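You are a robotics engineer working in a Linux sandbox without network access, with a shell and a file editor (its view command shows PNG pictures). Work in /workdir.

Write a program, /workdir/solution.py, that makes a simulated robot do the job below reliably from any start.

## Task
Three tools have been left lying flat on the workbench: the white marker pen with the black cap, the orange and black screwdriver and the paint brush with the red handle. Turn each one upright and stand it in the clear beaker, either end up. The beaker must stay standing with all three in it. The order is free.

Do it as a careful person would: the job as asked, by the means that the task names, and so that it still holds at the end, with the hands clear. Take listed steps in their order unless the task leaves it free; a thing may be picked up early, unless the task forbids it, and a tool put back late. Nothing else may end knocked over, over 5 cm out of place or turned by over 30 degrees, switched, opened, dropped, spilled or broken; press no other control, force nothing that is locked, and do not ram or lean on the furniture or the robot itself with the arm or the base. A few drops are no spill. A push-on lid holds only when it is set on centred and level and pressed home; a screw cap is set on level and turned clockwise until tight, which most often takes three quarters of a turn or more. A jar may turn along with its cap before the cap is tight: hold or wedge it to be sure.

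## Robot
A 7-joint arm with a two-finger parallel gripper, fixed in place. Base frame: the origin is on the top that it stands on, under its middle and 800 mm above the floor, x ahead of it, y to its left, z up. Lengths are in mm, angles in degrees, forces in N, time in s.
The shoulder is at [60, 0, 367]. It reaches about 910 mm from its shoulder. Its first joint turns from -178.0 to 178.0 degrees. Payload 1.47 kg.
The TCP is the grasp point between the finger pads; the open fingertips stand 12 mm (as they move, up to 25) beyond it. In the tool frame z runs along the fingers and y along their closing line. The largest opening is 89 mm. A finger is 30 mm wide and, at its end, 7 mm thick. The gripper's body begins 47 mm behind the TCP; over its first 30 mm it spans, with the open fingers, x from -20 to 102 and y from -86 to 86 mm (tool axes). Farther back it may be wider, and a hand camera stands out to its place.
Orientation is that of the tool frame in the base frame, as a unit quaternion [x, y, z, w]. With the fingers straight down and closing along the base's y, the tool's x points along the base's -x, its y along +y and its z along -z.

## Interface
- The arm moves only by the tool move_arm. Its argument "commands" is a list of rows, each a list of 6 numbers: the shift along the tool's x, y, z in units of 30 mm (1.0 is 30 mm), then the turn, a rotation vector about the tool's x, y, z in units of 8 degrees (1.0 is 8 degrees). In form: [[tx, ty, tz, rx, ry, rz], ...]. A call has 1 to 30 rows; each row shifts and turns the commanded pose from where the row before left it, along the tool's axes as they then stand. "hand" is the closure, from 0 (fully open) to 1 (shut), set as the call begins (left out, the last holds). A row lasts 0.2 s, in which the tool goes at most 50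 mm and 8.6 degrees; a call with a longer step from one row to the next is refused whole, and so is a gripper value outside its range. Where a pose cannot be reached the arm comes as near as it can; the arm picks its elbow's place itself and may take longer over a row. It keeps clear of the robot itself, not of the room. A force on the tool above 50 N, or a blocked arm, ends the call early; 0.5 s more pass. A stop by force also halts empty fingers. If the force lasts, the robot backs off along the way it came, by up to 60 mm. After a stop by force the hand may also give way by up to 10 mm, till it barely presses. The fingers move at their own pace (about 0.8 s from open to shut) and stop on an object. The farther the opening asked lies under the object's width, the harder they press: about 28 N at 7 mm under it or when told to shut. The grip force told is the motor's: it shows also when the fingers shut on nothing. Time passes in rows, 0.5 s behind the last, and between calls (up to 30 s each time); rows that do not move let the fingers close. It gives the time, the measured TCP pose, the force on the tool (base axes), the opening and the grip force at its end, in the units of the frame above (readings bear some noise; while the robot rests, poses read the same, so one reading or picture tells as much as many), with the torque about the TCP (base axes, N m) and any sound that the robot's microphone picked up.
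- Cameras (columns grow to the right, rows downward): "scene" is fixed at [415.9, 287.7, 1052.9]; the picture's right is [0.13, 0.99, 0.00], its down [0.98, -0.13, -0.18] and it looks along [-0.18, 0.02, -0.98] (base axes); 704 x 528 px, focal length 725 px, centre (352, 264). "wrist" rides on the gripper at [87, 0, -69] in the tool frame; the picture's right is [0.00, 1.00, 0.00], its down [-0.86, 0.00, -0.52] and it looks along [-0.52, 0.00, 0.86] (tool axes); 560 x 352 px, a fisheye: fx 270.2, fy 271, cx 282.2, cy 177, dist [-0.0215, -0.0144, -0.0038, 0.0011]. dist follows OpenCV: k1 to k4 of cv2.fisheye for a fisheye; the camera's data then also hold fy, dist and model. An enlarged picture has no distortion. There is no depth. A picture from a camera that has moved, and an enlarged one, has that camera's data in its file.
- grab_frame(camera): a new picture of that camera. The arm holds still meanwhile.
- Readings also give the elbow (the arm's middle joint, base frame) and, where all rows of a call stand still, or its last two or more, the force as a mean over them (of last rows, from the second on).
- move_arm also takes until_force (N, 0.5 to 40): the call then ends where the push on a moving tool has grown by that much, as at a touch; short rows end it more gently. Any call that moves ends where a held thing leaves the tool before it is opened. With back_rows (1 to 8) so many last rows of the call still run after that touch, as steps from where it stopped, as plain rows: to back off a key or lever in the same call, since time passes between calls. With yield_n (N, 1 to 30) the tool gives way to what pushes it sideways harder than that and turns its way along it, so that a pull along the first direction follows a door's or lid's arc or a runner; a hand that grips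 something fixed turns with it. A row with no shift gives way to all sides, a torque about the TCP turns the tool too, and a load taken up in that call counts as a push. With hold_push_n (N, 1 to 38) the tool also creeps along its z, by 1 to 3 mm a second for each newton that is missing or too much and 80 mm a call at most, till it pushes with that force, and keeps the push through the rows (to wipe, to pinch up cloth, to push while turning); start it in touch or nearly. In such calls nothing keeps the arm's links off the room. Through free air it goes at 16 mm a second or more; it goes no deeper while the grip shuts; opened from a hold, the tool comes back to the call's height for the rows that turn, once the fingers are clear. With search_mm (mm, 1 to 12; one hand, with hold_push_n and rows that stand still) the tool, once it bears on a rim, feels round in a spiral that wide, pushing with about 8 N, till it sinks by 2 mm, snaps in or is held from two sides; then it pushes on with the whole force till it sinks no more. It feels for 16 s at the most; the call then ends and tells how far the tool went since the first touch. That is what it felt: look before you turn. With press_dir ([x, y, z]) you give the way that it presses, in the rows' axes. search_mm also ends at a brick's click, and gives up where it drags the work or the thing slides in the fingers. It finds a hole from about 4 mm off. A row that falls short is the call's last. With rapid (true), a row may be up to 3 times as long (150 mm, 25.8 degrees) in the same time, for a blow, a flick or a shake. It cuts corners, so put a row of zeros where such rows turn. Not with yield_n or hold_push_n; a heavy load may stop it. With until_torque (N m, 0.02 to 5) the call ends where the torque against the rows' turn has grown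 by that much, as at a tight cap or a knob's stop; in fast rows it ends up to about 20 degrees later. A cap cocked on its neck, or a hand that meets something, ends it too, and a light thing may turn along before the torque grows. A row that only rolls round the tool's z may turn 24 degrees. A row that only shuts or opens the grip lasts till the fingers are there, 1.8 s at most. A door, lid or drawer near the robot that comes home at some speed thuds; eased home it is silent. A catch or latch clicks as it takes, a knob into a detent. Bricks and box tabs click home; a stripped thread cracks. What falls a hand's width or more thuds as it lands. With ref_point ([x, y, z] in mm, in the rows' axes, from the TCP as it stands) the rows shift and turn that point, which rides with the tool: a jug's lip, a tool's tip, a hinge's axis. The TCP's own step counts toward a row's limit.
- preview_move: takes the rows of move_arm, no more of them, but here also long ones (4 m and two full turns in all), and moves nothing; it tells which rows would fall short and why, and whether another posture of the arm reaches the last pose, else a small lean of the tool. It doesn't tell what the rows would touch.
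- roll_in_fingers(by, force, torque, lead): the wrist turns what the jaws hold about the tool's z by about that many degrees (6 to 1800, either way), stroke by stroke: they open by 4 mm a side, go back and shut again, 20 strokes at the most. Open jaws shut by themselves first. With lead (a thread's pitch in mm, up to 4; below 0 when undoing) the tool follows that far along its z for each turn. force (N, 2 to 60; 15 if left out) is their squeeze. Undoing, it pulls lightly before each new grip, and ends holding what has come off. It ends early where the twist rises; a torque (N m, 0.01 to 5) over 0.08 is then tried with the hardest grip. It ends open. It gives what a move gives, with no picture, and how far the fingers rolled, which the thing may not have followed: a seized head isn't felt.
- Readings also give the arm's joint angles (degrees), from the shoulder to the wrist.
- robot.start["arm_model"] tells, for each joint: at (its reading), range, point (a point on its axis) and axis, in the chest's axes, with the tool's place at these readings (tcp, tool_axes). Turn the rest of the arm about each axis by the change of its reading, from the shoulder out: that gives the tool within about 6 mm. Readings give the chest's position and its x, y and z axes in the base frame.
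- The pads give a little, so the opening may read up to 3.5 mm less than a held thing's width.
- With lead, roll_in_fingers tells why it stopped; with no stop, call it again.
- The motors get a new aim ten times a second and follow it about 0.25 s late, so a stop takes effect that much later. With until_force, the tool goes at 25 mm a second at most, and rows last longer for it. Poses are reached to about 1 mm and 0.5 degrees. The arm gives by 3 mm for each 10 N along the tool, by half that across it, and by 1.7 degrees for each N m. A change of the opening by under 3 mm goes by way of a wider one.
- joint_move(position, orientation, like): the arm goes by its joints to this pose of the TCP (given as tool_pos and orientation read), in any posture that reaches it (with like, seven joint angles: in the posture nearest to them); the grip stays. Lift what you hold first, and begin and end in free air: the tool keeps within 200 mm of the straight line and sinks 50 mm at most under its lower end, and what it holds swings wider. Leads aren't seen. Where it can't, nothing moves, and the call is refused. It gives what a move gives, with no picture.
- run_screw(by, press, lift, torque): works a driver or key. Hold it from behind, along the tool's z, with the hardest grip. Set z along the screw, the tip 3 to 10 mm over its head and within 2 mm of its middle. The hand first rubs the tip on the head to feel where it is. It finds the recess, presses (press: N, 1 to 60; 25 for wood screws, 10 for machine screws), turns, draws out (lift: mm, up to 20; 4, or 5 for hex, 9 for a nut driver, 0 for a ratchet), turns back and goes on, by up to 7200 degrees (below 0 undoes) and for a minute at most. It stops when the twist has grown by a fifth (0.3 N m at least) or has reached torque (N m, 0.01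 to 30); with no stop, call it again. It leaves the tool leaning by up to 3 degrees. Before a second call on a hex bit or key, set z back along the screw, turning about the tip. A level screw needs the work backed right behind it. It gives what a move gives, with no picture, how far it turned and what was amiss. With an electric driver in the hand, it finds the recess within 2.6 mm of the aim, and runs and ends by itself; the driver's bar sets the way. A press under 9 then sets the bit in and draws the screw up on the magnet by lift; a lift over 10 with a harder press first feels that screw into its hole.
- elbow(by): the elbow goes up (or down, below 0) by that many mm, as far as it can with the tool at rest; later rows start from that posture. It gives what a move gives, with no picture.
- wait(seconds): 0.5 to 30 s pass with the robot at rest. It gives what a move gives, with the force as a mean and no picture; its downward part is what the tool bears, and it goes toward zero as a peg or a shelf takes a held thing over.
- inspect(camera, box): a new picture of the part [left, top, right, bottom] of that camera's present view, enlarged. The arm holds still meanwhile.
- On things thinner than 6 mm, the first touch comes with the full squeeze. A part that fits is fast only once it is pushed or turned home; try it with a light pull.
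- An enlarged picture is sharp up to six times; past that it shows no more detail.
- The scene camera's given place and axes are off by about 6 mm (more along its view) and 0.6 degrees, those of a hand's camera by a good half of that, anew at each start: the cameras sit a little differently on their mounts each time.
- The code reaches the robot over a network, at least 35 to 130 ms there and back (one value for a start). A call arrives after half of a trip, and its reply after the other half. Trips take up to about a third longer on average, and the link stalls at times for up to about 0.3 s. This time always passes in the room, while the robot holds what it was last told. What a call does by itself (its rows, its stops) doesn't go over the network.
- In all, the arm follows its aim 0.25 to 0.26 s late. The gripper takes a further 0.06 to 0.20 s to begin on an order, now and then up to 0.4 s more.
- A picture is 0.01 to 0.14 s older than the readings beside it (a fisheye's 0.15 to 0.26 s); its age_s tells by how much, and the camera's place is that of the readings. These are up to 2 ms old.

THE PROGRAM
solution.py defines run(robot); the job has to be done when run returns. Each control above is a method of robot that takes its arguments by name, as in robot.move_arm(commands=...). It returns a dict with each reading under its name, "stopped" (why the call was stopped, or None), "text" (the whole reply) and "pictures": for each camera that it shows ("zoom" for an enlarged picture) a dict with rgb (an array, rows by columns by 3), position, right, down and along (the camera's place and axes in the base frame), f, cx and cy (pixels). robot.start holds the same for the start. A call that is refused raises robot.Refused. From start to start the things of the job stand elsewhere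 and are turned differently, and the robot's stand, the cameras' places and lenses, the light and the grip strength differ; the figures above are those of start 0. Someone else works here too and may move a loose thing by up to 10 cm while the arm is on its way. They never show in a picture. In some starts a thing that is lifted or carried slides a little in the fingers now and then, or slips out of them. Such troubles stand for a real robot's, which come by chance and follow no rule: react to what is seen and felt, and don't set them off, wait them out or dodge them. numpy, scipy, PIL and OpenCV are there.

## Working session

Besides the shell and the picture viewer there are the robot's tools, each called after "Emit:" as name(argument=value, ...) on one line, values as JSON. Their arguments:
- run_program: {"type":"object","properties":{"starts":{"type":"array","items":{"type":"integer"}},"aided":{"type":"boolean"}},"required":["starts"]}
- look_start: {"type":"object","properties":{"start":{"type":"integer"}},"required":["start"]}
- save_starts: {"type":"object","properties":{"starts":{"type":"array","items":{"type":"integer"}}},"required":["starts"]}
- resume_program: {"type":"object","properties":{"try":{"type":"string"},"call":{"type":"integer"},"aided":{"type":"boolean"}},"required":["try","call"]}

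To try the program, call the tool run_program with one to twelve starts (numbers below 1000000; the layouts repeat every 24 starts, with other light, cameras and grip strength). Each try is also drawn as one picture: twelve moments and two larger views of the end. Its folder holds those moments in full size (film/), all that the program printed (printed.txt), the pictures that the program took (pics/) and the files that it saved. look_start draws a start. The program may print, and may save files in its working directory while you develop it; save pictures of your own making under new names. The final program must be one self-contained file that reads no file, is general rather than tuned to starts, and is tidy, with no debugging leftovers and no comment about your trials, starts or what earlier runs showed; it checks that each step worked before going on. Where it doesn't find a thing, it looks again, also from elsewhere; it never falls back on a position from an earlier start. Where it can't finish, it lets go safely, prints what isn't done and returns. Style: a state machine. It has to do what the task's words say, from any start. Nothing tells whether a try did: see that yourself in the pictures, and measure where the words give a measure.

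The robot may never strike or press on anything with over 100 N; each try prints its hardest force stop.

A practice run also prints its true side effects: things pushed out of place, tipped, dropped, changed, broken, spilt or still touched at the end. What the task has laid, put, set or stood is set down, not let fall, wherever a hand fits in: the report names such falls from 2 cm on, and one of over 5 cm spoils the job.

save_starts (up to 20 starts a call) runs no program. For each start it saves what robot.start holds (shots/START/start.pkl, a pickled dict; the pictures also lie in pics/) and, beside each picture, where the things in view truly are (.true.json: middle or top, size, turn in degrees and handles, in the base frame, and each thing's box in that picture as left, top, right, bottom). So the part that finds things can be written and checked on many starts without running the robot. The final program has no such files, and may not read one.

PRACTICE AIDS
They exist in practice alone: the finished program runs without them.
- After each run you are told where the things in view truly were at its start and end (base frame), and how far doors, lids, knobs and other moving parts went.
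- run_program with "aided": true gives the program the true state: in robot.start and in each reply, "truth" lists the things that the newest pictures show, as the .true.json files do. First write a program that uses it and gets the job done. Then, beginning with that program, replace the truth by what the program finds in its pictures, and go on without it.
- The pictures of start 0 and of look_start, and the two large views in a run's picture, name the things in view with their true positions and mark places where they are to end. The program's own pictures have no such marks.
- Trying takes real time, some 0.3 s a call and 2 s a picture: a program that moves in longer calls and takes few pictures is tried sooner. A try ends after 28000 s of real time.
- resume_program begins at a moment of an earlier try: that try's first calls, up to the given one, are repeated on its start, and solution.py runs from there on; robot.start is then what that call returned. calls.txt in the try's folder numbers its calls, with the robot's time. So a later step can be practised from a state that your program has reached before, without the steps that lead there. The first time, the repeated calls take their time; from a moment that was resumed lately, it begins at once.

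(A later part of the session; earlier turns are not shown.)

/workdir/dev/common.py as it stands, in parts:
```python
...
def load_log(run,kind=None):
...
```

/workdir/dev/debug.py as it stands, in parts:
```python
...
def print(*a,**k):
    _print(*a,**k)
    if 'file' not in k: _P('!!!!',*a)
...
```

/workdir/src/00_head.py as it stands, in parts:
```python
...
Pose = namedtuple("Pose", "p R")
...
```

```bash
cd /workdir && cat src/50_job.py
```

```text
# ---------------------------------------------------------------- the job

class Unsure(Exception):
    """The wrist camera does not show how the tool sits in the fingers."""


class Job:
    """The state machine. Each state is a method that returns the next state, or None at the end."""
    MOST_PICKS = 8       # for each tool
    MOST_STEPS = 300

    def __init__(self, robot):
        self.robot, self.arm, self.eyes = robot, Arm(robot), Eyes(robot)
        first = View(robot.start["pictures"]["scene"])
        self.work_area = first.aim()
        self.plain_side = plain_side(first, self.arm.kinematics.shoulder)
        self.bench = self.beaker = None
        self.lying, self.stood = {}, {}    # poses: on the bench, and about the beaker's centre
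        self.unseen = set()                # tools that should be in the beaker but did not show there
        self.mistaken = []                 # (tool, pose) where a closer look showed no such tool
        self.given_up = {}
        self.picks, self.misses = Counter(), Counter()
        self.tool = self.grasp = self.place = self.held = self.insertion = self.picked_from = None

    def run(self):
        state, steps = self.survey, 0
        while state is not None:
            steps += 1
            if steps == self.MOST_STEPS:
                state = self.give_up
            try:
                state = state()
            except Dropped:
                print(f"The {self.tool.name} has slipped out of the fingers.")
                self.held = None
                state = self.after_drop
            except Unsure:
                print(f"The {self.tool.name} does not sit in the fingers as it should.")
                state = self.after_block
            except (Blocked, self.robot.Refused) as trouble:
                print(f"The arm is held up: {trouble}")
                self.misses["block"] += 1
                state = (self.after_block if self.misses["block"] < 10 else
                         self.give_up if self.misses["block"] < 13 else self.report)

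    # -------- what is where

    def wanted(self):
        return [tool for tool in TOOLS if tool not in self.stood and tool not in self.given_up]

    def contents(self, without=None):
        """Spheres that cover the tools in the beaker."""
        return [tool_balls(tool, shifted(pose, self.beaker)) for tool, pose in self.stood.items() if tool is not without]

    def surroundings(self, without=None):
        things = [tool_balls(tool, pose) for tool, pose in self.lying.items() if tool is not without]
        return Surroundings(self.arm.kinematics, self.bench, self.beaker, things + self.contents())

    def look(self):
        """A steady, enlarged view from the wrist. The held tool's pose in the hand is taken from it."""
        self.arm.rest()
        view, hand = self.eyes.wrist(), self.arm.pose
        blockers = [hand_in_view(hand, self.arm.opening)]
        if self.held is not None:
            pose, quality = find_held(view, self.tool, compose(hand, self.held), inverse(self.held).p[0])
            if quality < LIKELY:
                raise Unsure
            self.held = compose(inverse(hand), pose)
            blockers.append(tool_balls(self.tool, pose))
        return view.behind(blockers)

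    def spot_beaker(self, view, reach):
        """The beaker's centre in this view, within reach of where it was last; or None."""
        contents = [tool_balls(tool, pose) for tool, pose in self.stood.items()]
        fits = find_beaker(view, view.aim() if self.beaker is None else self.beaker, reach, contents)
        if self.beaker is not None:
            centre, quality = fit_beaker([view], self.beaker, (8, 4, 2), contents)
            fits.append((centre, quality + 0.12))
        centre, quality = max(fits, key=lambda fit: fit[1], default=(None, 0))
        return centre if quality > LIKELY else None

    def spot_lying(self, view, tool, reach, skip=()):
        """A lying tool's pose in this view: where it was last, or else within reach of there; or None."""
        last = self.lying.get(tool)
        if last is not None:
            pose, quality = fit_lying(view, tool, last, (10, 5, 2))
            if quality > SURE:
                return pose
        for pose, quality in find_lying(view, tool, view.aim() if last is None else along(last, tool.length / 2), reach):
            if quality > SURE and all(displacement(tool, pose, place) > 20 for other, place in skip if other is tool):
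                return pose
        return None

    def spot_contents(self, views):
        """Brings the poses of the tools in the beaker up to date, the last one first. Gives those not seen."""
        unseen = set()
        for tool, expected in reversed(list(self.stood.items())):
            pose, quality = find_standing([view.behind(self.contents(without=tool)) for view in views],
                                          tool, self.beaker, expected)
            if quality > LIKELY:
                self.stood[tool] = pose
            else:
                unseen.add(tool)
        return unseen

    def park(self, turn):
        """Folds the arm away beside the bench, out of the scene camera's way."""
        kinematics, around = self.arm.kinematics, self.surroundings()
        middle = bearing(self.work_area - kinematics.shoulder)
        q = np.array([[middle + self.plain_side * by, -22, 0, 132, 0, 70, 0] for by in np.linspace(turn, 0, 12)])
        q = q[np.argmax(around.clearance(q, FULL_OPENING) > 25)]
        hand = kinematics.forward(q[None])[0]
        goal = Pose(hand.p[0], hand.R[0])
        if self.bench is None and self.arm.pose.p[2] > 300:
            self.arm.swing(goal, q)
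        else:
            self.arm.travel(goal, around)

    # -------- states: finding things

    def survey(self):
        """Looks over the bench with the scene camera."""
        self.park(25 if self.misses["survey"] % 2 else 45)
        view = self.eyes.scene()
        beaker = self.spot_beaker(view, 500 if self.beaker is None else 160)
        if beaker is not None and (self.beaker is None or np.linalg.norm(beaker - self.beaker) > 8):
            self.beaker = beaker
        for tool in self.wanted() + list(self.unseen):
            pose = self.spot_lying(view, tool, 500, self.mistaken)
            self.lying.pop(tool, None)
            if pose is not None:
                self.lying[tool] = pose
                self.stood.pop(tool, None)
                self.unseen.discard(tool)
        known = [tool_balls(tool, pose) for tool, pose in self.lying.items()] + self.contents()
        self.bench = BenchMap(view, known + ([] if self.beaker is None else [beaker_balls(self.beaker)]))
        if self.beaker is None or any(tool not in self.lying for tool in self.wanted()):
            self.misses["survey"] += 1
            return self.survey if self.misses["survey"] % 2 else self.search
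        self.misses["survey"] = 0
        return self.choose

    def search(self):
        """Looks for what is missing with the wrist camera, from several places over the bench."""
        shoulder = self.arm.kinematics.shoulder
        middle = bearing(self.work_area - shoulder)
        for reach, turn in ((480, 0), (330, 0), (640, 0), (560, -22), (400, -35), (560, 22), (400, 35)):
            missing = [tool for tool in self.wanted() if tool not in self.lying]
            if not missing and self.beaker is not None:
                break
            goal = camera_at(shoulder + reach * heading(middle + turn) + 420 * UP, middle + turn + 180)
            if self.arm.kinematics.solve([goal])[1][0] < 0:
                continue
            self.arm.travel(goal, self.surroundings(), FULL_OPENING)
            view = self.look()
            if self.beaker is None:
                self.beaker = self.spot_beaker(view, 300)
            for tool in missing:
                pose = self.spot_lying(view, tool, 300)
                if pose is not None:
                    self.lying[tool] = pose
        for tool in self.wanted():
            if self.beaker is None or tool not in self.lying:
                self.given_up[tool] = "the beaker was not found" if self.beaker is None else "it was not found"
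        return self.choose

    def calibrate(self):
        """Looks at the beaker from several headings, which shows how both cameras sit."""
        middle = bearing(self.beaker - self.arm.kinematics.shoulder)
        views, centres, seen_at = [], [], self.beaker
        for turn, lean in ((90, CAMERA_LEAN), (180, -10), (270, CAMERA_LEAN)):
            back = np.tan(np.radians(CAMERA_LEAN - lean)) * 170 * heading(middle + turn)
            goal = camera_at(self.beaker + (RIM_HEIGHT + 180) * UP - back, middle + turn, lean)
            if self.arm.kinematics.solve([goal])[1][0] < 0:
                continue
            self.arm.travel(goal, self.surroundings(), FULL_OPENING)
            view = self.look()
            centre = self.spot_beaker(view, 140)
            if centre is not None:
                views.append(view)
                centres.append(centre)
                self.beaker = centre
        centre = self.eyes.calibrate(views, centres) if len(views) > 1 else None
        if centre is None:
            self.misses["calibrate"] += 1
            self.beaker = self.beaker if views else None
        else:
            self.beaker = centre
            if np.linalg.norm(centre - seen_at) < 35:
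                self.eyes.scene_shift += centre - seen_at
        return self.survey

    # -------- states: picking up

    def choose(self):
        """Picks the next tool and its grasp: to stand it up from where it lies, or first to lay it elsewhere."""
        if self.wanted() and self.eyes.wrist_correction is None and self.misses["calibrate"] < 4:
            return self.calibrate
        for tool in self.wanted():
            if self.picks[tool] >= self.MOST_PICKS:
                self.given_up[tool] = "too many attempts failed"
                continue
            around, pose = self.surroundings(without=tool), self.lying[tool]
            grasp, place = plan_raising(tool, pose, around), None
            if grasp is None:
                grasp, place = plan_relaying(tool, pose, around) or (plan_raising(tool, pose, around, 0), None)
            if grasp is not None:
                self.tool, self.grasp, self.place = tool, grasp, place
                return self.approach
        self.given_up.update({tool: "the hand cannot get at it" for tool in self.wanted()})
        return self.finish

    def approach(self):
        """Looks at the tool from just above, and comes down round it."""
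        tool, expected = self.tool, self.lying[self.tool]
        self.picks[tool] += 0.25
        above = descent(grasp_pose(tool, expected, self.grasp))[0]
        self.arm.travel(above, self.surroundings(), open_width(tool, self.grasp.at))
        pose = self.spot_lying(self.look(), tool, 130)
        if pose is None:
            self.mistaken.append((tool, self.lying.pop(tool)))
            return self.survey
        self.lying[tool] = pose
        if displacement(tool, expected, pose) > 9:
            return self.choose
        hand = grasp_pose(tool, pose, self.grasp)
        self.arm.follow(descent(hand)[1:2])
        touched = self.arm.follow([shifted(hand, 2 * UP)], 5, touch=6)
        seen = None if touched else self.spot_lying(self.look(), tool, 110)
        if seen is None or displacement(tool, pose, seen) > 6:
            self.arm.follow([shifted(self.arm.pose, LOOK_HEIGHT * UP)])
            return self.survey
        self.lying[tool] = seen
        return self.grip

    def grip(self):
        """Closes the fingers, makes sure of the tool's width and lifts it."""
        tool, grasp, pose = self.tool, self.grasp, self.lying[self.tool]
        self.picks[tool] += 0.75
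        hand, self.picked_from = grasp_pose(tool, pose, grasp), pose
        self.arm.settle(hand)
        self.arm.set_fingers(0)
        if not -4 < self.arm.opening - grip_width(tool, grasp.at) < 5:
            return self.let_go
        self.arm.least_width = 0.6 * self.arm.opening
        self.held = compose(inverse(hand), Pose(pose.p, rotation(pose.R[:, 0] * grasp.roll) @ pose.R))
        del self.lying[tool]
        self.arm.follow([shifted(hand, 12 * UP)], 6)
        self.arm.follow([shifted(hand, 80 * UP)], 18)
        if self.place is not None:
            return self.lay_down
        self.look()
        return self.carry

    def lay_down(self):
        """Lays the held tool in its new place."""
        hand = grasp_pose(self.tool, self.place, self.grasp)
        load = tool_balls(self.tool, self.held)
        self.arm.travel(shifted(hand, 80 * UP), self.surroundings(), load=load, step=30, turn=6)
        self.arm.follow([shifted(hand, 45 * UP)], 15)
        if not self.arm.follow([shifted(hand, 8 * UP)], 5, touch=7):
            self.arm.follow([shifted(hand, -UP)], 2, touch=4)
        self.lying[self.tool] = self.place
        return self.let_go

    def put_back(self):
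        """Lays the held tool down where it came from, for a new try."""
        self.place = self.picked_from
        return self.lay_down

    def let_go(self):
        """Opens the fingers on the bench and goes up."""
        self.held = None
        self.arm.set_fingers(open_width(self.tool, self.grasp.at))
        self.arm.follow([shifted(self.arm.pose, 25 * UP)], 8)
        self.arm.follow([shifted(self.arm.pose, 95 * UP)])
        return self.survey

    # -------- states: standing a tool in the beaker

    def carry(self):
        """Turns the tool upright beside the beaker and looks at both."""
        tool, around = self.tool, self.surroundings()
        plan = plan_insertion(tool, self.held, self.beaker, self.stood, around, np.arange(0, 360, 15.0))
        if plan is None:
            return self.put_back
        spots = [75 * heading(plan.side) + by * heading(plan.side + 90) for by in (-62, 62)]
        goals = [hand_for(np.tile(spot[:2], 2), plan.side, self.beaker, self.held, 108) for spot in spots]
        margin, gap = around.rate([[goal] for goal in goals], self.arm.opening)
        room = self.bench.look_up(self.bench.room, self.beaker + np.array(spots))
        goal = goals[np.argmax(np.minimum(margin, 12) + np.minimum(gap, 20) + np.minimum(room, 40) / 3)]
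        self.arm.travel(goal, around, load=tool_balls(tool, self.held), step=30, turn=6)
        view = self.look()
        beaker = self.spot_beaker(view, 130)
        if beaker is None:
            return self.put_back
        moved, self.beaker = np.linalg.norm(beaker - self.beaker), beaker
        if moved > 15:
            return self.carry
        self.spot_contents([view])
        sides = plan.side + np.arange(-30, 31, 7.5)
        self.insertion = plan_insertion(tool, self.held, beaker, self.stood, self.surroundings(), sides)
        return self.withdraw if self.insertion is None else self.aim

    def on_line(self, height):
        """The hand's pose with the tool on its line of entry, its foot this high above the beaker's floor."""
        return hand_for(self.insertion.line, self.insertion.side, self.beaker, self.held, height)

    def aim(self):
        """Brings the tool over the beaker's mouth and makes sure that the beaker is still there."""
        self.arm.follow([shifted(self.on_line(112), 45 * heading(self.insertion.side)), self.on_line(112)], 12, 4)
        beaker = self.spot_beaker(self.look(), 130)
        if beaker is None or np.linalg.norm(beaker - self.beaker) > 5:
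            return self.withdraw
        self.arm.settle(self.on_line(102))
        return self.insert

    def insert(self):
        """Lowers the tool along its line, by feel, until it is just above the beaker's floor."""
        for height, step in ((72, 2.0), (6, 3.5)):
            goal = self.on_line(height)
            if self.arm.follow([goal], step, touch=2.5) and self.arm.follow([goal], 1.5, touch=2.5):
                break
        beaker = self.spot_beaker(self.look(), 130)
        pose = compose(self.arm.pose, self.held)
        if beaker is None or np.linalg.norm(at_mouth(pose) - beaker[:2]) > BORE_RADIUS or pose.p[2] > FLOOR_HEIGHT + 14:
            print(f"The {self.tool.name} has not reached the beaker's floor.")
            return self.withdraw
        self.beaker = beaker
        return self.release

    def withdraw(self):
        """Draws the tool out of the beaker and away from it, for a new try."""
        pose = compose(self.arm.pose, self.held)
        self.arm.follow([shifted(self.arm.pose, max(116 - pose.p[2], 1) * pose.R[:, 0])], 6)
        self.arm.follow([shifted(self.arm.pose, 60 * heading(bearing(pose.R[:, 2])))], 15)
        self.misses[self.tool] += 1
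        return self.carry if self.misses[self.tool] % 3 else self.put_back

    def release(self):
        """Leans the tool where it is to stay, sets it on the floor, opens the fingers and draws back."""
        tool, (side, _, way) = self.tool, self.insertion
        self.arm.follow([hand_for(line, side, self.beaker, self.held, 5) for line in way], 3, 1.5)
        rest = hand_for(way[-1], side, self.beaker, self.held)
        self.arm.follow([shifted(rest, -5 * UP)], 1.0, touch=2)
        self.stood[tool] = shifted(compose(self.arm.pose, self.held), -self.beaker)
        self.held = None
        self.arm.set_fingers(grip_width(tool, tool.grip) + (22 if tool is BRUSH else 10))
        self.arm.follow([shifted(self.arm.pose, 35 * heading(side) + 6 * UP)], 6)
        self.arm.follow([shifted(self.arm.pose, 55 * heading(side) + 15 * UP)], 20)
        return self.check

    def check(self):
        """Looks into the beaker from two sides or more, till all that should be in it has shown."""
        views, self.unseen = [], set(self.stood)
        for turn in (-40, 40, -100, 100, 0, -70, 70, 180):
            goal = watching(self.beaker, self.insertion.side + turn)
            (margin,), (gap,) = self.surroundings().rate([[goal]], FULL_OPENING)
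            if margin < 2 or gap < 10:
                continue
            self.arm.travel(goal, self.surroundings(), FULL_OPENING)
            view = self.look()
            beaker = self.spot_beaker(view, 130)
            if beaker is None:
                continue
            views = views + [view] if np.linalg.norm(beaker - self.beaker) < 8 else [view]
            self.beaker = fit_beaker(views, beaker, (3, 2))[0]
            if len(views) > 1:
                self.unseen = self.spot_contents(views)
                if not self.unseen or len(views) > 3:
                    break
        return self.survey

    # -------- states: trouble, and the end

    def after_drop(self):
        """Draws the empty hand back. A tool lost over the beaker is looked for in it first."""
        hand = self.arm.pose
        self.arm.set_fingers(open_width(self.tool, self.grasp.at))
        if self.insertion is not None and np.linalg.norm(hand.p[:2] - self.beaker[:2]) < 70:
            side, line, _ = self.insertion
            self.stood[self.tool] = standing(line[:2], line[2:], side)
            self.arm.follow([shifted(hand, 90 * heading(side) + 20 * UP)], 8)
            return self.check
        self.arm.follow([shifted(hand, max(130 - hand.p[2], 1) * UP)], 12)
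        return self.survey

    def after_block(self):
        """Goes up, clear of whatever was in the way."""
        self.arm.rest()
        lowest = self.arm.pose.p[2] if self.held is None else compose(self.arm.pose, self.held).p[2]
        self.arm.follow([shifted(self.arm.pose, np.clip(150 - lowest, 25, 130) * UP)], 10)
        return self.survey if self.held is None else self.put_back

    def give_up(self):
        """Lays down what is still in the hand, right below it."""
        self.given_up.update({tool: "too much went wrong" for tool in self.wanted()})
        if self.held is None:
            return self.finish
        below = lying(self.tool, self.arm.pose.p, bearing(self.arm.pose.R[:, 1]) - 90 + 180 * self.grasp.flipped)
        hand = grasp_pose(self.tool, below, self.grasp)
        self.arm.follow([Pose(self.arm.pose.p, hand.R)], 15, 4)
        self.arm.follow([hand], 5, touch=6)
        return self.let_go

    def finish(self):
        self.park(45)
        return self.report

    def report(self):
        for tool in TOOLS:
            if tool in self.unseen:
                print(f"The {tool.name} was put in the beaker, but the last look did not show it there.")
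            elif tool not in self.stood:
                print(f"Not done: the {tool.name} is not in the beaker; {self.given_up.get(tool, 'the arm is stuck')}.")


def run(robot):
    Job(robot).run()
```

```bash
cd /workdir && cat dev/debug.py dev/common.py dev/t_held.py dev/t_stand.py dev/mk.sh
```

```text
# ================= development wrapper =================
import pickle as _pk, time as _time
np.set_printoptions(linewidth=200,suppress=True,precision=1)
_TN={'screwdriver':'cross screwdriver','marker pen':'marker pen','paint brush':'grease brush'}
_LOG=[]; _S={'truth':None,'n':0,'job':None}
class _Spy:
    def __init__(s,robot): s._r=robot; s.start=robot.start; s.Refused=robot.Refused
    def __getattr__(s,name):
        f=getattr(s._r,name)
        def call(**kw):
            r=f(**kw); _S['n']+=1
            if r.get('truth') is not None: _S['truth']=r['truth']
            if r.get('stopped'): _P('      [stop] #%d'%_S['n'],name,r['stopped'][:60] if 'as much as' in r['stopped'] else r['stopped'],'F',r.get('force'),'z',r['tool_pos'][2],'w',r['gripper_width'])
            if 'hear' in r.get('text','') or 'sound' in r.get('text',''): _P('      [sound]',[l for l in r['text'].split('\n') if 'sound' in l or 'hear' in l])
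            for p in r.get('pictures',{}).values(): p['truth']=r.get('truth'); p['n']=_S['n']
            return r
        return call
_F=[]
def _P(*a):
    if not _F: _F.append(open('trace.txt','w'))
    print(*a,file=_F[0],flush=True)
_print=print
def print(*a,**k):
    _print(*a,**k)
    if 'file' not in k: _P('!!!!',*a)
def _true(view,name):
    return next((a for a in view.picture.get('truth') or [] if a['name']==name),None)
def _terr(view,tool,pose):
    t=_true(view,_TN[tool.name])
    if t is None: return ''
    c=along(pose,{MARKER:75.5,SCREWDRIVER:104,BRUSH:114}[tool]); tilt=np.degrees(np.arcsin(np.clip(pose.R[2,0],-1,1)))
    return 'err %s tilt %.1f (true %s)'%(c-np.array(t['centre']),tilt,t['tilt']-90 if tool is MARKER else t['tilt'])
def _slim(v): return dict(picture={k:x for k,x in v.picture.items() if k!='rgb'},camera=tuple(v.camera),blockers=v.blockers)
_ST=[]
def _wrap_state(name):
    f=getattr(Job,name)
    def g(self):
        _ST.append(name)
        _P('%5.0f #%d == %s'%(self.arm.reading['t'],_S['n'],name), self.tool.name if self.tool else '', (tuple(self.grasp),'RELAY' if self.place is not None else '') if name=='approach' else (self.insertion.side,self.insertion.line,self.insertion.way[-1],'room',room_in_beaker(self.tool,standing(self.insertion.line[:2],self.insertion.line[2:],self.insertion.side),self.stood)[0].round(1)) if name=='aim' else '')
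        return f(self)
    setattr(Job,name,g)
for _n in 'survey search calibrate choose approach grip lay_down put_back let_go carry aim insert withdraw release check after_drop after_block give_up finish report'.split():
    if hasattr(Job,_n): _wrap_state(_n)
_Q=[]
def _keep(name):
    f=globals()[name]
    def g(*a,**k):
        r=f(*a,**k); _Q.append(r[1]); return r
    globals()[name]=g
_keep('fit_lying'); _keep('fit_beaker')
def _qs():
    s='q %.2f/%d last %.2f'%(max(_Q) if _Q else -1,len(_Q),_Q[-1] if _Q else -1); _Q.clear(); return s
_sb=Job.spot_beaker
def _spot_beaker(self,view,reach):
    _Q.clear(); prior=self.beaker; r=_sb(self,view,reach); t=_true(view,'lab beaker')
    _P('      beaker',r if r is None else r[:2],_qs(),'' if t is None or r is None else 'err %s'%(r[:2]-t['centre'][:2]-2*heading(float(t['yaw']))[:2]))
    _LOG.append(dict(kind='beaker',views=[_slim(view)],prior=prior,result=r,stood={t.name:tuple(p) for t,p in self.stood.items()})); return r
Job.spot_beaker=_spot_beaker
_sl=Job.spot_lying
def _spot_lying(self,view,tool,*a):
    _Q.clear(); prior=self.lying.get(tool); r=_sl(self,view,tool,*a)
    _P('      lying',tool.name,None if r is None else (r.p[:2],round(float(bearing(r.R[:,0])))),_qs(),'' if r is None else _terr(view,tool,r))
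    _LOG.append(dict(kind='lying',tool=tool.name,views=[_slim(view)],prior=prior and tuple(prior),result=r and tuple(r))); return r
Job.spot_lying=_spot_lying
_fh=find_held
def find_held(view,tool,prior,grip):
    pose,q=_fh(view,tool,prior,grip); d=compose(inverse(prior),pose)
    _P('      held q %.2f'%q,'grip %.0f'%grip,'foot moved',d.p,'turn',Rotation.from_matrix(d.R).as_rotvec(degrees=True),_terr(view,tool,pose))
    _LOG.append(dict(kind='held',tool=tool.name,views=[_slim(view)],prior=tuple(prior),result=tuple(pose),grip=grip)); return pose,q
_fs=find_standing
def find_standing(views,tool,beaker,expected):
    pose,q=_fs(views,tool,beaker,expected)
    _P('      standing',tool.name,'q %.2f'%q,'foot',pose.p,'mouth',at_mouth(pose),'was',expected.p[:2],at_mouth(expected),_terr(views[-1],tool,shifted(pose,beaker)))
    _LOG.append(dict(kind='standing',tool=tool.name,views=[_slim(v) for v in views],beaker=beaker,prior=tuple(expected),result=tuple(pose))); return pose,q
_ec=Eyes.calibrate
def _calibrate(self,views,centres):
    r=_ec(self,views,centres); t=_true(views[-1],'lab beaker')
    _P('      calibrated',r,None if r is None else (self.wrist_correction.p,np.round(Rotation.from_matrix(self.wrist_correction.R).as_rotvec(degrees=True),2).tolist()),'' if t is None or r is None else 'err %s'%(r[:2]-t['centre'][:2]-2*heading(float(t['yaw']))[:2]))
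    _LOG.append(dict(kind='calibrate',views=[_slim(v) for v in views],centres=centres,result=r)); return r
Eyes.calibrate=_calibrate
def run(robot):
    try: Job(_Spy(robot)).run()
    finally:
        _pk.dump(_LOG,open('log.pkl','wb')); _print(dict(Counter(_ST)),_S['n'],'calls')
import sys,glob,pickle,json,time,os
for f in sorted(glob.glob('/workdir/src/*.py')): exec(compile(open(f).read(),f,'exec'))
np.set_printoptions(linewidth=200,suppress=True,precision=2)
TN={'screwdriver':'cross screwdriver','marker pen':'marker pen','paint brush':'grease brush'}
def true_lying(tool,T):
    t=[a for a in T if a['name']==TN[tool.name]]
    if not t: return None
    t=t[0]; c=np.array(t['centre'],float)
    if tool is MARKER: return lying(tool,c+7.7*heading(t['yaw']+90.),t['yaw']-90.)
    return lying(tool,c,float(t['yaw']))
def draw_tool(im,view,tool,pose,col=(0,255,0)):
    P,N,C=outline(tool,pose,view.camera.p)
    for q in view.project(pose.p+P@pose.R.T):
        if np.abs(q).max()<3000: cv2.circle(im,(int(round(q[0]*8)),int(round(q[1]*8))),8,col,-1,cv2.LINE_AA,3)
def draw_pts(im,view,P,col=(0,255,0)):
    for q in view.project(P):
        if np.abs(q).max()<3000: cv2.circle(im,(int(round(q[0]*8)),int(round(q[1]*8))),8,col,-1,cv2.LINE_AA,3)
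def bgr(view): return np.ascontiguousarray(view.picture['rgb'][:,:,::-1])
def load_pic(f):
    d=json.load(open(f[:-4]+'.json')); d['rgb']=cv2.imread(f)[:,:,::-1]
    return d
def sheet(ims,n,out,sc=1):
    ims=[cv2.resize(i,None,fx=sc,fy=sc,interpolation=cv2.INTER_AREA) for i in ims]
    H=max(i.shape[0] for i in ims);W=max(i.shape[1] for i in ims)
    o=np.zeros((H*((len(ims)+n-1)//n),W*n,3),np.uint8)
    for k,i in enumerate(ims): o[k//n*H:k//n*H+i.shape[0],k%n*W:k%n*W+i.shape[1]]=i
    cv2.imwrite(out,o)
TOOL={t.name:t for t in TOOLS}
def load_log(run,kind=None):
    out=[]; idx={}
    for j in sorted(glob.glob(f'{run}/pics/*.json')):
        c=json.load(open(j))
        if 'position' in c: idx.setdefault((tuple(c['position']),c.get('age_s'),c['f']),j[:-5]+'.png')
    for e in pickle.load(open(f'{run}/log.pkl','rb')):
        if kind and e['kind']!=kind: continue
        vs=[]
        for d in e['views']:
            c=d['picture']; f=idx.get((tuple(float(x) for x in c['position']),c.get('age_s'),c['f']))
            if f is None: f=[x for k,x in idx.items() if np.allclose(k[0],c['position'],atol=.06) and k[1]==c.get('age_s')][0]
            p=dict(d['picture']); p['rgb']=cv2.imread(f)[:,:,::-1]; v=View(p); v.camera=Pose(*d['camera']); v.blockers=d.get('blockers',[]); v.file=f; vs.append(v)
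        e['views']=vs; e['run']=run; out.append(e)
    return out
def true_of(view,name): return next((a for a in view.picture.get('truth') or [] if a['name']==name),None)
def label(im,t): cv2.putText(im,t,(3,14),cv2.FONT_HERSHEY_SIMPLEX,.45,(0,255,255),1,cv2.LINE_AA); return im
exec(open('/workdir/dev/common.py').read())
name=sys.argv[1]; ims=[]; tool=[t for t in TOOLS if t.name.startswith(name)][0]
for run in sys.argv[2:]:
    n=-99; last=None
    for e in load_log(run,'held'):
        if e['tool']!=tool.name: continue
        v=e['views'][0]; prior=Pose(*e['prior'])
        if abs(prior.R[2,0])<.02: g=compose(inverse(v.nominal),prior); last=g
        t0=time.time(); pose,q=find_held(v,tool,compose(v.nominal,g),compose(v.nominal,last),tool.grip); dt=time.time()-t0
        last=compose(inverse(v.nominal),pose); d=compose(inverse(g),last); t=true_of(v,TN[tool.name])
        cc=along(pose,{MARKER:75.5,SCREWDRIVER:104,BRUSH:114}[tool]); tilt=np.degrees(np.arcsin(np.clip(pose.R[2,0],-1,1)))
        print(v.file[9:16],v.file[-13:-9],'q %.2f'%q,'foot',d.p,'turn',Rotation.from_matrix(d.R).as_rotvec(degrees=True)[1:],'| err',None if t is None else pose.R.T@(cc-t['centre']),'tilt %.1f true %s'%(tilt,t and (t['tilt']-90 if tool is MARKER else t['tilt'])))
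        im=bgr(v); draw_tool(im,v,tool,pose); ims.append(label(im[:430,170:390].copy(),v.file[9:16]+v.file[-13:-9]))
sheet(ims[:24],8,'dev/t.png',.9)
exec(open('/workdir/dev/common.py').read())
C=pickle.load(open('dev/corr.pkl','rb'))
ims=[]
for run in sys.argv[1:]:
  for e in load_log(run,'standing'):
    vs=e['views']; tool=TOOL[e['tool']]
    if run in C:
        c=C[run]
        for v in vs: v.camera=compose(v.nominal,Pose(c[:3],rotation(c[3:])))
    b,bq=fit_beaker(vs,e['beaker']); t0=time.time()
    pose,q=find_standing(vs,tool,b,Pose(*e['prior'])); dt=time.time()-t0
    t=true_of(vs[-1],TN[tool.name]); tb=true_of(vs[-1],'lab beaker')
    cc=along(shifted(pose,b),{MARKER:75.5,SCREWDRIVER:104,BRUSH:114}[tool])
    print(vs[0].file[5:15],vs[0].file[-13:-9],len(vs),'%-12s'%tool.name,'q %.2f'%q,'bq %.2f'%bq,tb and b[:2]-tb['centre'][:2]-2*heading(float(tb['yaw']))[:2],'err',t and cc-t['centre'],'foot',pose.p,'mouth',at_mouth(pose),'%.1fs'%dt)
    for v in vs:
      im=bgr(v); draw_tool(im,v,tool,shifted(pose,b))
      c=v.project(b+80*UP); r=105*v.picture['f']/np.linalg.norm(v.camera.p-b-80*UP)
      k=120/r; M=np.array([[k,0,70-k*c[0]],[0,k,120-k*c[1]]])
      im=cv2.warpAffine(im,M,(140,240),flags=cv2.INTER_CUBIC)
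      ims.append(label(np.ascontiguousarray(im[::-1,::-1]),v.file[14:15]+v.file[-13:-9]+' %.2f'%q))
sheet(ims,12,'dev/t.png')
cd /workdir; cat src/*.py dev/debug.py > solution.py; python -c "import solution"
```

```bash
cd /workdir && python dev/t_held.py screw runs/008_* runs/009_* 2>&1 | tail -70
```

```text
Traceback (most recent call last):
  File "/workdir/dev/t_held.py", line 9, in <module>
    t0=time.time(); pose,q=find_held(v,tool,compose(v.nominal,g),compose(v.nominal,last),tool.grip); dt=time.time()-t0
                                                              ^
NameError: name 'g' is not defined
```

```bash
cd /workdir && cp dev/t.png dev/t1.png; python dev/t_held.py paint runs/008_* runs/009_* 2>&1 | tail -70
```

```text
Traceback (most recent call last):
  File "/workdir/dev/t_held.py", line 9, in <module>
    t0=time.time(); pose,q=find_held(v,tool,compose(v.nominal,g),compose(v.nominal,last),tool.grip); dt=time.time()-t0
                                                              ^
NameError: name 'g' is not defined
```

```bash
cd /workdir && sed -i 's/abs(prior.R\[2,0\])<.02/abs(prior.R[2,0])<.08/' dev/t_held.py && python dev/t_held.py screw runs/008_* runs/009_* 2>&1 | tail -70; cp dev/t.png dev/t1.png; python dev/t_held.py paint runs/008_* runs/009_* 2>&1 | tail -70
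```

```text
Traceback (most recent call last):
  File "/workdir/dev/t_held.py", line 9, in <module>
    t0=time.time(); pose,q=find_held(v,tool,compose(v.nominal,g),compose(v.nominal,last),tool.grip); dt=time.time()-t0
                                                              ^
NameError: name 'g' is not defined
Traceback (most recent call last):
  File "/workdir/dev/t_held.py", line 9, in <module>
    t0=time.time(); pose,q=find_held(v,tool,compose(v.nominal,g),compose(v.nominal,last),tool.grip); dt=time.time()-t0
                                                              ^
NameError: name 'g' is not defined
```

```bash
cd /workdir && python - <<'E'
exec(open('/workdir/dev/common.py').read())
for run in ['runs/008_start0','runs/009_start1']:
  for e in load_log(run,'held'):
    print(run,e['tool'],Pose(*e['prior']).R[2,0],e.get('grip'),Pose(*e['prior']).p)
E
ls runs/008_start0 runs/009_start1
```

```text
runs/008_start0 screwdriver -0.669130606358858 None [ 94.35   0.   110.26]
runs/008_start0 screwdriver -0.8254110374813484 None [ 69.85   0.37 131.4 ]
runs/008_start0 screwdriver -0.8364156186500059 None [ 67.11   1.87 131.65]
runs/008_start0 screwdriver -0.8464669045340893 None [ 66.26   1.97 130.81]
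runs/008_start0 marker pen -0.6691306063588582 None [ 76.29   0.   101.04]
runs/008_start0 marker pen -0.646476331387507 None [ 78.62  -0.55 100.45]
runs/008_start0 marker pen -0.6671737180639151 None [77.68 -0.34 98.32]
runs/008_start0 marker pen -0.6824999588745172 None [77.98 -0.36 95.6 ]
runs/008_start0 paint brush -0.6691306063588577 None [ 98.88   0.   115.34]
runs/008_start0 paint brush -0.6770796202708163 None [ 99.09  -1.02 110.43]
runs/008_start0 paint brush -0.6942556970558972 None [ 97.73   1.68 111.6 ]
runs/008_start0 paint brush -0.6886484770122676 None [ 98.33   1.79 110.73]
runs/009_start1 screwdriver -0.00040286831232885843 143.09235511315566 [321.75 191.75  94.93]
runs/009_start1 screwdriver 0.9999997997803522 143.2336759977709 [454.07 273.65 112.25]
runs/009_start1 screwdriver 0.9999245224004745 142.00029113245597 [377.43 333.7  115.39]
runs/009_start1 screwdriver 0.9998758400247482 141.93675765101307 [381.71 334.79   8.52]
runs/009_start1 marker pen 0.0012881706334625363 124.53682077856175 [548.31 355.73  88.98]
runs/009_start1 marker pen 0.9999988727775178 123.65362180670668 [363.55 241.93 112.92]
runs/009_start1 marker pen 0.9999982779512513 121.92501140330344 [401.62 327.46 114.94]
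runs/009_start1 marker pen 0.9999758573198437 121.37274155910889 [398.76 330.26   8.92]
runs/009_start1 paint brush -0.0014878686856445826 151.66152563057864 [523.56 661.    88.27]
runs/009_start1 paint brush 0.9999889448186342 151.64028553914565 [318.6  260.74 111.81]
runs/009_start1 paint brush 0.9988809185828638 152.26616408163733 [380.02 311.01 115.41]
runs/009_start1 paint brush 0.9985659359292266 152.17031292966533 [376.17 314.99   9.24]
runs/008_start0:
calls.txt
film
film.png
log.pkl
pics
printed.txt
solution.py

runs/009_start1:
calls.txt
film
film.png
log.pkl
pics
printed.txt
solution.py
trace.txt
```

```bash
cd /workdir && python dev/t_held.py screw runs/009_* 2>&1 | tail -70; cp dev/t.png dev/t1.png; python dev/t_held.py paint runs/009_* 2>&1 | tail -70
```

```text
start1/ /036 q 0.97 foot [-0.12 -0.21  0.2 ] turn [ 0.08 -0.19] | err [-0.33 -1.28  1.01] tilt -0.1 true 2
start1/ /040 q 0.89 foot [ 0.1  -0.78 -0.27] turn [-0.11  0.1 ] | err [0.98 0.35 1.75] tilt 88.4 true 92
start1/ /044 q 0.87 foot [ 0.08 -0.48 -0.41] turn [-0.17 -0.1 ] | err [ 0.71 -1.09  1.58] tilt 90.0 true 91
start1/ /053 q 0.88 foot [ 0.15 -0.57  0.53] turn [ 0.23 -0.09] | err [ 1.   -0.44  2.07] tilt 88.8 true 90
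start10 /037 q 0.93 foot [ 0.09  0.99 -1.45] turn [-0.62 -0.21] | err [0.86 0.48 0.74] tilt 0.5 true 1
start10 /041 q 0.91 foot [ 0.57  0.61 -4.17] turn [-1.76 -0.17] | err [ 1.42 -0.07 -0.63] tilt 86.9 true 93
start10 /044 q 0.77 foot [ 0.62  0.29 -3.94] turn [-1.65  0.12] | err [ 1.63  0.56 -0.08] tilt 87.9 true 92
start10 /054 q 0.90 foot [ 0.7   0.61 -2.55] turn [-1.08 -0.13] | err [1.  0.6 0.9] tilt 88.6 true 92
start11 /037 q 0.95 foot [0.61 0.47 1.71] turn [ 0.72 -0.02] | err [-0.09  1.24 -0.14] tilt -0.7 true 0
start11 /041 q 0.90 foot [1.11 0.23 1.86] turn [0.79 0.16] | err [ 1.14  0.07 -0.  ] tilt 89.2 true 92
start11 /045 q 0.91 foot [0.95 0.73 1.68] turn [ 0.71 -0.17] | err [0.26 0.22 0.45] tilt 89.6 true 91
start11 /053 q 0.91 foot [1.1  0.56 2.97] turn [ 1.26 -0.05] | err [ 1.19 -0.78  0.19] tilt 89.5 true 91
start2/ /037 q 0.93 foot [ 0.06 -0.54  0.37] turn [ 0.15 -0.07] | err [-0.36 -0.84  0.44] tilt -0.1 true 1
start2/ /042 q 0.76 foot [ 0.62 -0.08 -0.81] turn [-0.34 -0.34] | err [ 0.97  0.9  -0.02] tilt 87.4 true 93
start2/ /046 q 0.62 foot [ 0.59 -0.3  -0.61] turn [-0.25 -0.37] | err [0.39 1.22 0.26] tilt 89.6 true 90
start2/ /054 q 0.83 foot [ 0.84 -0.22  1.13] turn [ 0.48 -0.14] | err [1.13 1.06 0.85] tilt 88.7 true 90
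start5/ /060 q 0.92 foot [-0.15  0.12 -0.04] turn [-0.01 -0.08] | err [ 0.65 -0.52  0.05] tilt -0.0 true 1
start5/ /065 q 0.84 foot [ 0.4  -0.13 -6.36] turn [-2.67  0.1 ] | err [1.01 0.69 1.04] tilt 84.9 true 96
start5/ /069 q 0.89 foot [ 0.3   0.14 -6.37] turn [-2.68 -0.1 ] | err [ 0.94 -0.11  0.88] tilt 88.5 true 92
start5/ /078 q 0.83 foot [ 0.42 -0.44 -5.36] turn [-2.25  0.21] | err [ 1.31 -0.91  1.35] tilt 89.3 true 91
start6/ /036 q 0.92 foot [  3.77  -7.21 -25.6 ] turn [-10.87   2.9 ] | err [ 3.74 -2.26  1.98] tilt 11.1 true 13
start6/ /069 q 0.94 foot [  2.7   -5.42 -18.38] turn [-7.8   2.14] | err [ 3.22 -1.97  1.43] tilt 8.0 true 10
start6/ /102 q 0.89 foot [0.36 0.6  1.47] turn [ 0.62 -0.28] | err [ 1.35 -0.38 -0.19] tilt -0.7 true 22
start6/ /132 q 0.84 foot [  0.01   0.59 -10.36] turn [-4.32 -0.36] | err [ 1.14 -0.26 -0.35] tilt 4.4 true 23
start7/ /061 q 0.93 foot [ 0.63 -0.01 -0.99] turn [-0.42 -0.06] | err [0.76 0.35 0.18] tilt 0.3 true 1
start7/ /065 q 0.87 foot [ 1.11  0.24 -7.79] turn [-3.27 -0.11] | err [0.7  1.16 0.05] tilt 85.0 true 95
start7/ /069 q 0.86 foot [ 1.14  0.33 -7.88] turn [-3.31 -0.19] | err [0.82 0.6  0.26] tilt 88.3 true 92
start7/ /075 q 0.86 foot [ 1.19 -0.31 -6.21] turn [-2.61  0.13] | err [1.42 1.36 0.64] tilt 89.0 true 92
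start9/ /078 q 0.88 foot [ 19.99  -5.28 -70.82] turn [-31.31   2.23] | err [ 3.31 -0.71  3.08] tilt 30.1 true 41
start9/ /082 q 0.77 foot [ 32.88  -7.5  -87.62] turn [-39.97   3.26] | err [ 4.4  -0.27  2.27] tilt 79.3 true 101
start9/ /085 q 0.83 foot [ 32.9   -6.37 -87.87] turn [-40.14   2.66] | err [ 4.32 -0.11  1.91] tilt 88.7 true 92
start9/ /094 q 0.80 foot [ 31.98  -6.42 -86.36] turn [-39.31   2.64] | err [ 4.54 -0.24  2.54] tilt 90.0 true 92
start1/ /146 q 1.00 foot [-0.12 -1.4   1.21] turn [0.47 0.73] | err [1.1  0.66 1.39] tilt -0.6 true 0
start1/ /151 q 1.00 foot [-0.3  -1.22 -0.78] turn [-0.31  0.66] | err [ 0.46 -0.8   0.49] tilt 88.7 true 90
start1/ /154 q 1.00 foot [-0.37 -0.94 -0.18] turn [-0.07  0.51] | err [ 0.43 -1.18  1.1 ] tilt 86.9 true 91
start1/ /162 q 0.99 foot [-0.28 -1.13 -1.41] turn [-0.56  0.64] | err [ 0.41 -1.29  0.14] tilt 86.5 true 91
start10 /196 q 0.98 foot [ -0.63   0.82 -11.17] turn [-4.35  0.2 ] | err [0.23 0.89 1.03] tilt 4.2 true 4
start10 /201 q 1.00 foot [ -4.5    0.88 -12.66] turn [-4.93  0.13] | err [-0.59 -0.82  0.09] tilt 88.8 true 90
start10 /204 q 0.99 foot [ -4.63   1.03 -11.13] turn [-4.36  0.02] | err [-0.47 -0.71 -0.1 ] tilt 89.3 true 89
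start10 /234 q 1.00 foot [-0.57  1.36  0.38] turn [ 0.14 -0.15] | err [-0.12  1.36  0.59] tilt -0.4 true 0
start10 /237 q 1.00 foot [-0.85  1.49 -2.22] turn [-0.87 -0.18] | err [-0.03  0.03 -0.84] tilt 89.1 true 90
start10 /240 q 1.00 foot [-0.83  1.38 -1.45] turn [-0.56 -0.09] | err [-0.7  -0.5  -1.07] tilt 89.3 true 89
start10 /248 q 1.00 foot [-0.68  1.25 -1.53] turn [-0.6  -0.02] | err [-0.47  0.41 -0.7 ] tilt 89.6 true 89
start11 /210 q 0.99 foot [ 0.07  0.22 -0.17] turn [-0.07  0.22] | err [-0.16  0.83  1.04] tilt 0.2 true 0
start11 /213 q 1.00 foot [-0.5   0.51 -3.12] turn [-1.22 -0.04] | err [-0.36 -0.21 -0.83] tilt 88.8 true 90
start11 /217 q 1.00 foot [-0.4   0.62 -2.1 ] turn [-0.82  0.01] | err [-0.62 -0.55 -0.63] tilt 85.2 true 87
start11 /223 q 1.00 foot [-0.28 -0.44 -2.34] turn [-0.91  0.51] | err [-0.3  -0.34  0.66] tilt 89.2 true 90
start11 /227 q 1.00 foot [-0.14 -0.22 -1.44] turn [-0.56  0.43] | err [ 0.29 -0.62  1.21] tilt 89.4 true 90
start11 /235 q 0.99 foot [-0.18 -0.29 -1.36] turn [-0.53  0.47] | err [ 0.33 -0.8   0.63] tilt 89.7 true 89
start11 /242 q 1.00 foot [-0.55  0.33 -2.56] turn [-1.    0.19] | err [-0.91  0.47 -1.09] tilt 89.6 true 89
start11 /245 q 1.00 foot [-0.56  0.3  -2.57] turn [-1.    0.07] | err [-0.19 -0.1  -0.55] tilt 87.9 true 90
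start11 /253 q 0.75 foot [  0.32   1.81 -13.42] turn [-5.25 -0.69] | err [-0.56 -0.02 -2.72] tilt 84.5 true 90
start2/ /176 q 0.98 foot [-1.34 -0.53  0.8 ] turn [0.31 0.39] | err [ 0.58  0.27 -0.52] tilt -0.4 true 0
start2/ /180 q 1.00 foot [-1.54 -0.57 -1.59] turn [-0.61  0.38] | err [ 0.21  0.95 -0.69] tilt 89.1 true 90
start2/ /183 q 1.00 foot [-1.53 -0.53 -0.5 ] turn [-0.2   0.38] | err [-0.21  0.82 -0.24] tilt 86.9 true 87
start2/ /191 q 0.90 foot [-1.69 -1.15 -0.77] turn [-0.3   0.82] | err [-0.51 -0.01 -0.03] tilt 87.2 true 87
start7/ /327 q 1.00 foot [ 0.49 -0.01 -1.3 ] turn [-0.51  0.27] | err [-0.07  0.58  0.35] tilt 0.4 true 1
start7/ /331 q 1.00 foot [ 0.32 -0.09 -3.32] turn [-1.29  0.35] | err [-0.12 -1.23  0.6 ] tilt 90.0 true 89
start7/ /334 q 1.00 foot [ 0.42  0.   -2.31] turn [-0.89  0.32] | err [ 0.34 -0.98  0.16] tilt 83.4 true 83
start7/ /339 q 0.96 foot [ 0.42 -0.04 -3.32] turn [-1.29  0.3 ] | err [-0.25 -0.88  0.5 ] tilt 84.2 true 83
start9/ /221 q 1.00 foot [-0.36 -0.7   0.47] turn [0.18 0.09] | err [-0.78 -0.54  0.68] tilt -0.4 true 1
start9/ /225 q 1.00 foot [-0.62 -0.3  -1.65] turn [-0.65 -0.06] | err [-0.3   1.04 -0.58] tilt 89.1 true 90
start9/ /229 q 1.00 foot [-0.66 -0.47 -1.5 ] turn [-0.57 -0.03] | err [-0.36  0.86 -0.98] tilt 90.0 true 90
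start9/ /236 q 0.95 foot [-0.68 -0.74 -2.12] turn [-0.83  0.11] | err [-0.41  0.57 -0.69] tilt 89.5 true 90
```

```bash
cd /workdir && cut -c1-190 runs/009_start6/trace.txt | head -70; echo; grep -n -B3 -A3 "held up" runs/009_start10/trace.txt | cut -c1-190
```

```text
    0 #0 == survey  
      beaker [355.4 438.8] q 0.71/5 last 0.15 err [-3.4 -4.5]
      lying screwdriver (array([324.2, 333.9]), -160) q 0.87/4 last 0.48 err [-4.5 -3.9  0.3] tilt 0.0 (true 0)
      lying marker pen (array([508.7, 316.9]), 135) q 0.85/72 last 0.29 err [-3.3 -5.3  0.3] tilt 0.0 (true 0)
      lying paint brush (array([622.7, 582. ]), -142) q 1.00/1 last 1.00 err [-2.7 -5.4  0.5] tilt 0.0 (true 0)
    3 #2 == choose  
    3 #2 == calibrate  
      beaker [358. 447.] q 0.95/6 last 0.95 err [-0.9  3.6]
      beaker [353.2 443.5] q 0.76/6 last 0.76 err [-5.7  0.2]
      beaker [360.6 380.3] q 0.80/6 last 0.05 err [-3.3 -2. ]
      calibrated [357.4 443.7   0. ] (array([ 3.7, -1.5, -5.5]), [-0.11, -0.07, -0.21]) err [-6.5 61.4]
   25 #12 == survey  
      beaker [362.  383.2] q 0.73/6 last 0.07 err [-1.8  0.9]
      lying screwdriver (array([326.1, 338.8]), -160) q 0.88/1 last 0.88 err [-2.5  0.9  0.3] tilt 0.0 (true 0)
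      lying marker pen (array([510.7, 321.7]), 135) q 0.72/1 last 0.72 err [-1.8 -1.1  0.3] tilt 0.0 (true 0)
      lying paint brush (array([624.7, 586.8]), -142) q 1.00/1 last 1.00 err [-0.7 -0.6  0.5] tilt 0.0 (true 0)
   28 #14 == choose  
   28 #14 == approach screwdriver ((136.0, 42, 19, False), '')
      lying screwdriver (array([327.3, 337. ]), -161) q 0.96/1 last 0.96 err [-1.7  0.4  0.3] tilt 0.0 (true 0)
      lying screwdriver (array([327.9, 337.4]), -161) q 0.91/1 last 0.91 err [-1.3  1.1  0.3] tilt 0.0 (true 0)
   39 #22 == grip screwdriver 
      held q 0.91 grip 143 foot moved [  3.5  -7.  -25.5] turn [  0.  -10.4   2.7] err [-4.   1.6  1.1] tilt 10.6 (true 13)
   47 #30 == carry screwdriver 
!!!! The arm is held up: no clear way
   47 #30 == after_block screwdriver 
   51 #32 == put_back screwdriver 
   51 #32 == lay_down screwdriver 
      [stop] #36 move_arm stopped in row 6: the force on the tool changed by as much a F [-0.3, -0.6, 0.9] z 34.3 w 6.2
   58 #36 == let_go screwdriver 
   62 #39 == survey screwdriver 
      beaker [362.  383.2] q 0.74/6 last 0.74 err [-1.8  0.9]
      lying screwdriver (array([327.4, 335.4]), -161) q 0.90/1 last 0.90 err [-3.   0.6  0.3] tilt 0.0 (true 0)
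      lying marker pen (array([510.7, 321.7]), 135) q 0.70/1 last 0.70 err [-1.8 -1.1  0.3] tilt 0.0 (true 0)
      lying paint brush (array([624.7, 586.8]), -142) q 1.00/1 last 1.00 err [-0.7 -0.6  0.5] tilt 0.0 (true 0)
   64 #41 == choose screwdriver 
   64 #41 == approach screwdriver ((136.0, 42, 19, False), '')
      lying screwdriver (array([328.5, 333.8]), -162) q 0.96/1 last 0.96 err [-2.1 -0.   0.3] tilt 0.0 (true 0)
      lying screwdriver (array([329. , 333.3]), -162) q 0.92/1 last 0.92 err [-2.1  1.   0.3] tilt 0.0 (true 0)
   76 #49 == grip screwdriver 
      held q 0.92 grip 143 foot moved [  2.5  -5.3 -18.1] turn [-0.  -7.4  2. ] err [-3.6  1.4  0.8] tilt 7.6 (true 10)
   83 #57 == carry screwdriver 
!!!! The arm is held up: no clear way
   83 #57 == after_block screwdriver 
   87 #59 == put_back screwdriver 
   87 #59 == lay_down screwdriver 
   93 #63 == let_go screwdriver 
   97 #66 == survey screwdriver 
      beaker [362.  383.2] q 0.74/6 last 0.74 err [-1.8  0.9]
      lying screwdriver (array([326.8, 340.1]), -160) q 0.89/1 last 0.89 err [-2.2 -0.7  0.3] tilt 0.0 (true 22)
      lying marker pen (array([510.7, 321.7]), 135) q 0.69/1 last 0.69 err [-1.8 -1.1  0.3] tilt 0.0 (true 0)
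      lying paint brush (array([624.7, 586.8]), -142) q 1.00/1 last 1.00 err [-0.7 -0.6  0.5] tilt 0.0 (true 0)
  100 #68 == choose screwdriver 
  100 #68 == approach screwdriver ((136.0, 42, 12, False), '')
      lying screwdriver (array([327.7, 338.5]), -161) q 0.94/1 last 0.94 err [-1.6 -1.3  0.3] tilt 0.0 (true 22)
      lying screwdriver (array([328.3, 338.6]), -161) q 0.87/1 last 0.87 err [-1.3 -0.6  0.3] tilt 0.0 (true 22)
  112 #76 == grip screwdriver 
      held q 0.91 grip 143 foot moved [-0.1  0.5  1.9] turn [-0.   2.8 -0.3] err [-0.6 -0.6 -3.7] tilt -2.9 (true 22)
  119 #84 == carry screwdriver 
!!!! The arm is held up: no clear way
  119 #84 == after_block screwdriver 
  122 #86 == put_back screwdriver 
  122 #86 == lay_down screwdriver 
  129 #90 == let_go screwdriver 
  133 #93 == survey screwdriver 
      beaker [362.  383.2] q 0.74/6 last 0.74 err [-1.8  0.9]
      lying screwdriver (array([326.2, 341. ]), -161) q 0.90/1 last 0.90 err [-1.9 -0.4  0.3] tilt 0.0 (true 22)
      lying marker pen (array([510.8, 321.8]), 135) q 0.71/1 last 0.71 err [-1.8 -1.   0.3] tilt 0.0 (true 0)
      lying paint brush (array([624.7, 586.8]), -142) q 1.00/1 last 1.00 err [-0.7 -0.6  0.5] tilt 0.0 (true 0)
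  136 #95 == choose screwdriver 
  136 #95 == approach screwdriver ((136.0, 42, 12, False), '')

111-      beaker [347.1 414.5] q 0.46/6 last 0.45 err [1.9 0. ]
112-  275 #174 == withdraw paint brush 
113-  278 #176 == carry paint brush 
114:!!!! The arm is held up: no clear way
115-  278 #176 == after_block paint brush 
116-  281 #178 == put_back paint brush 
117-  281 #178 == lay_down paint brush 
```

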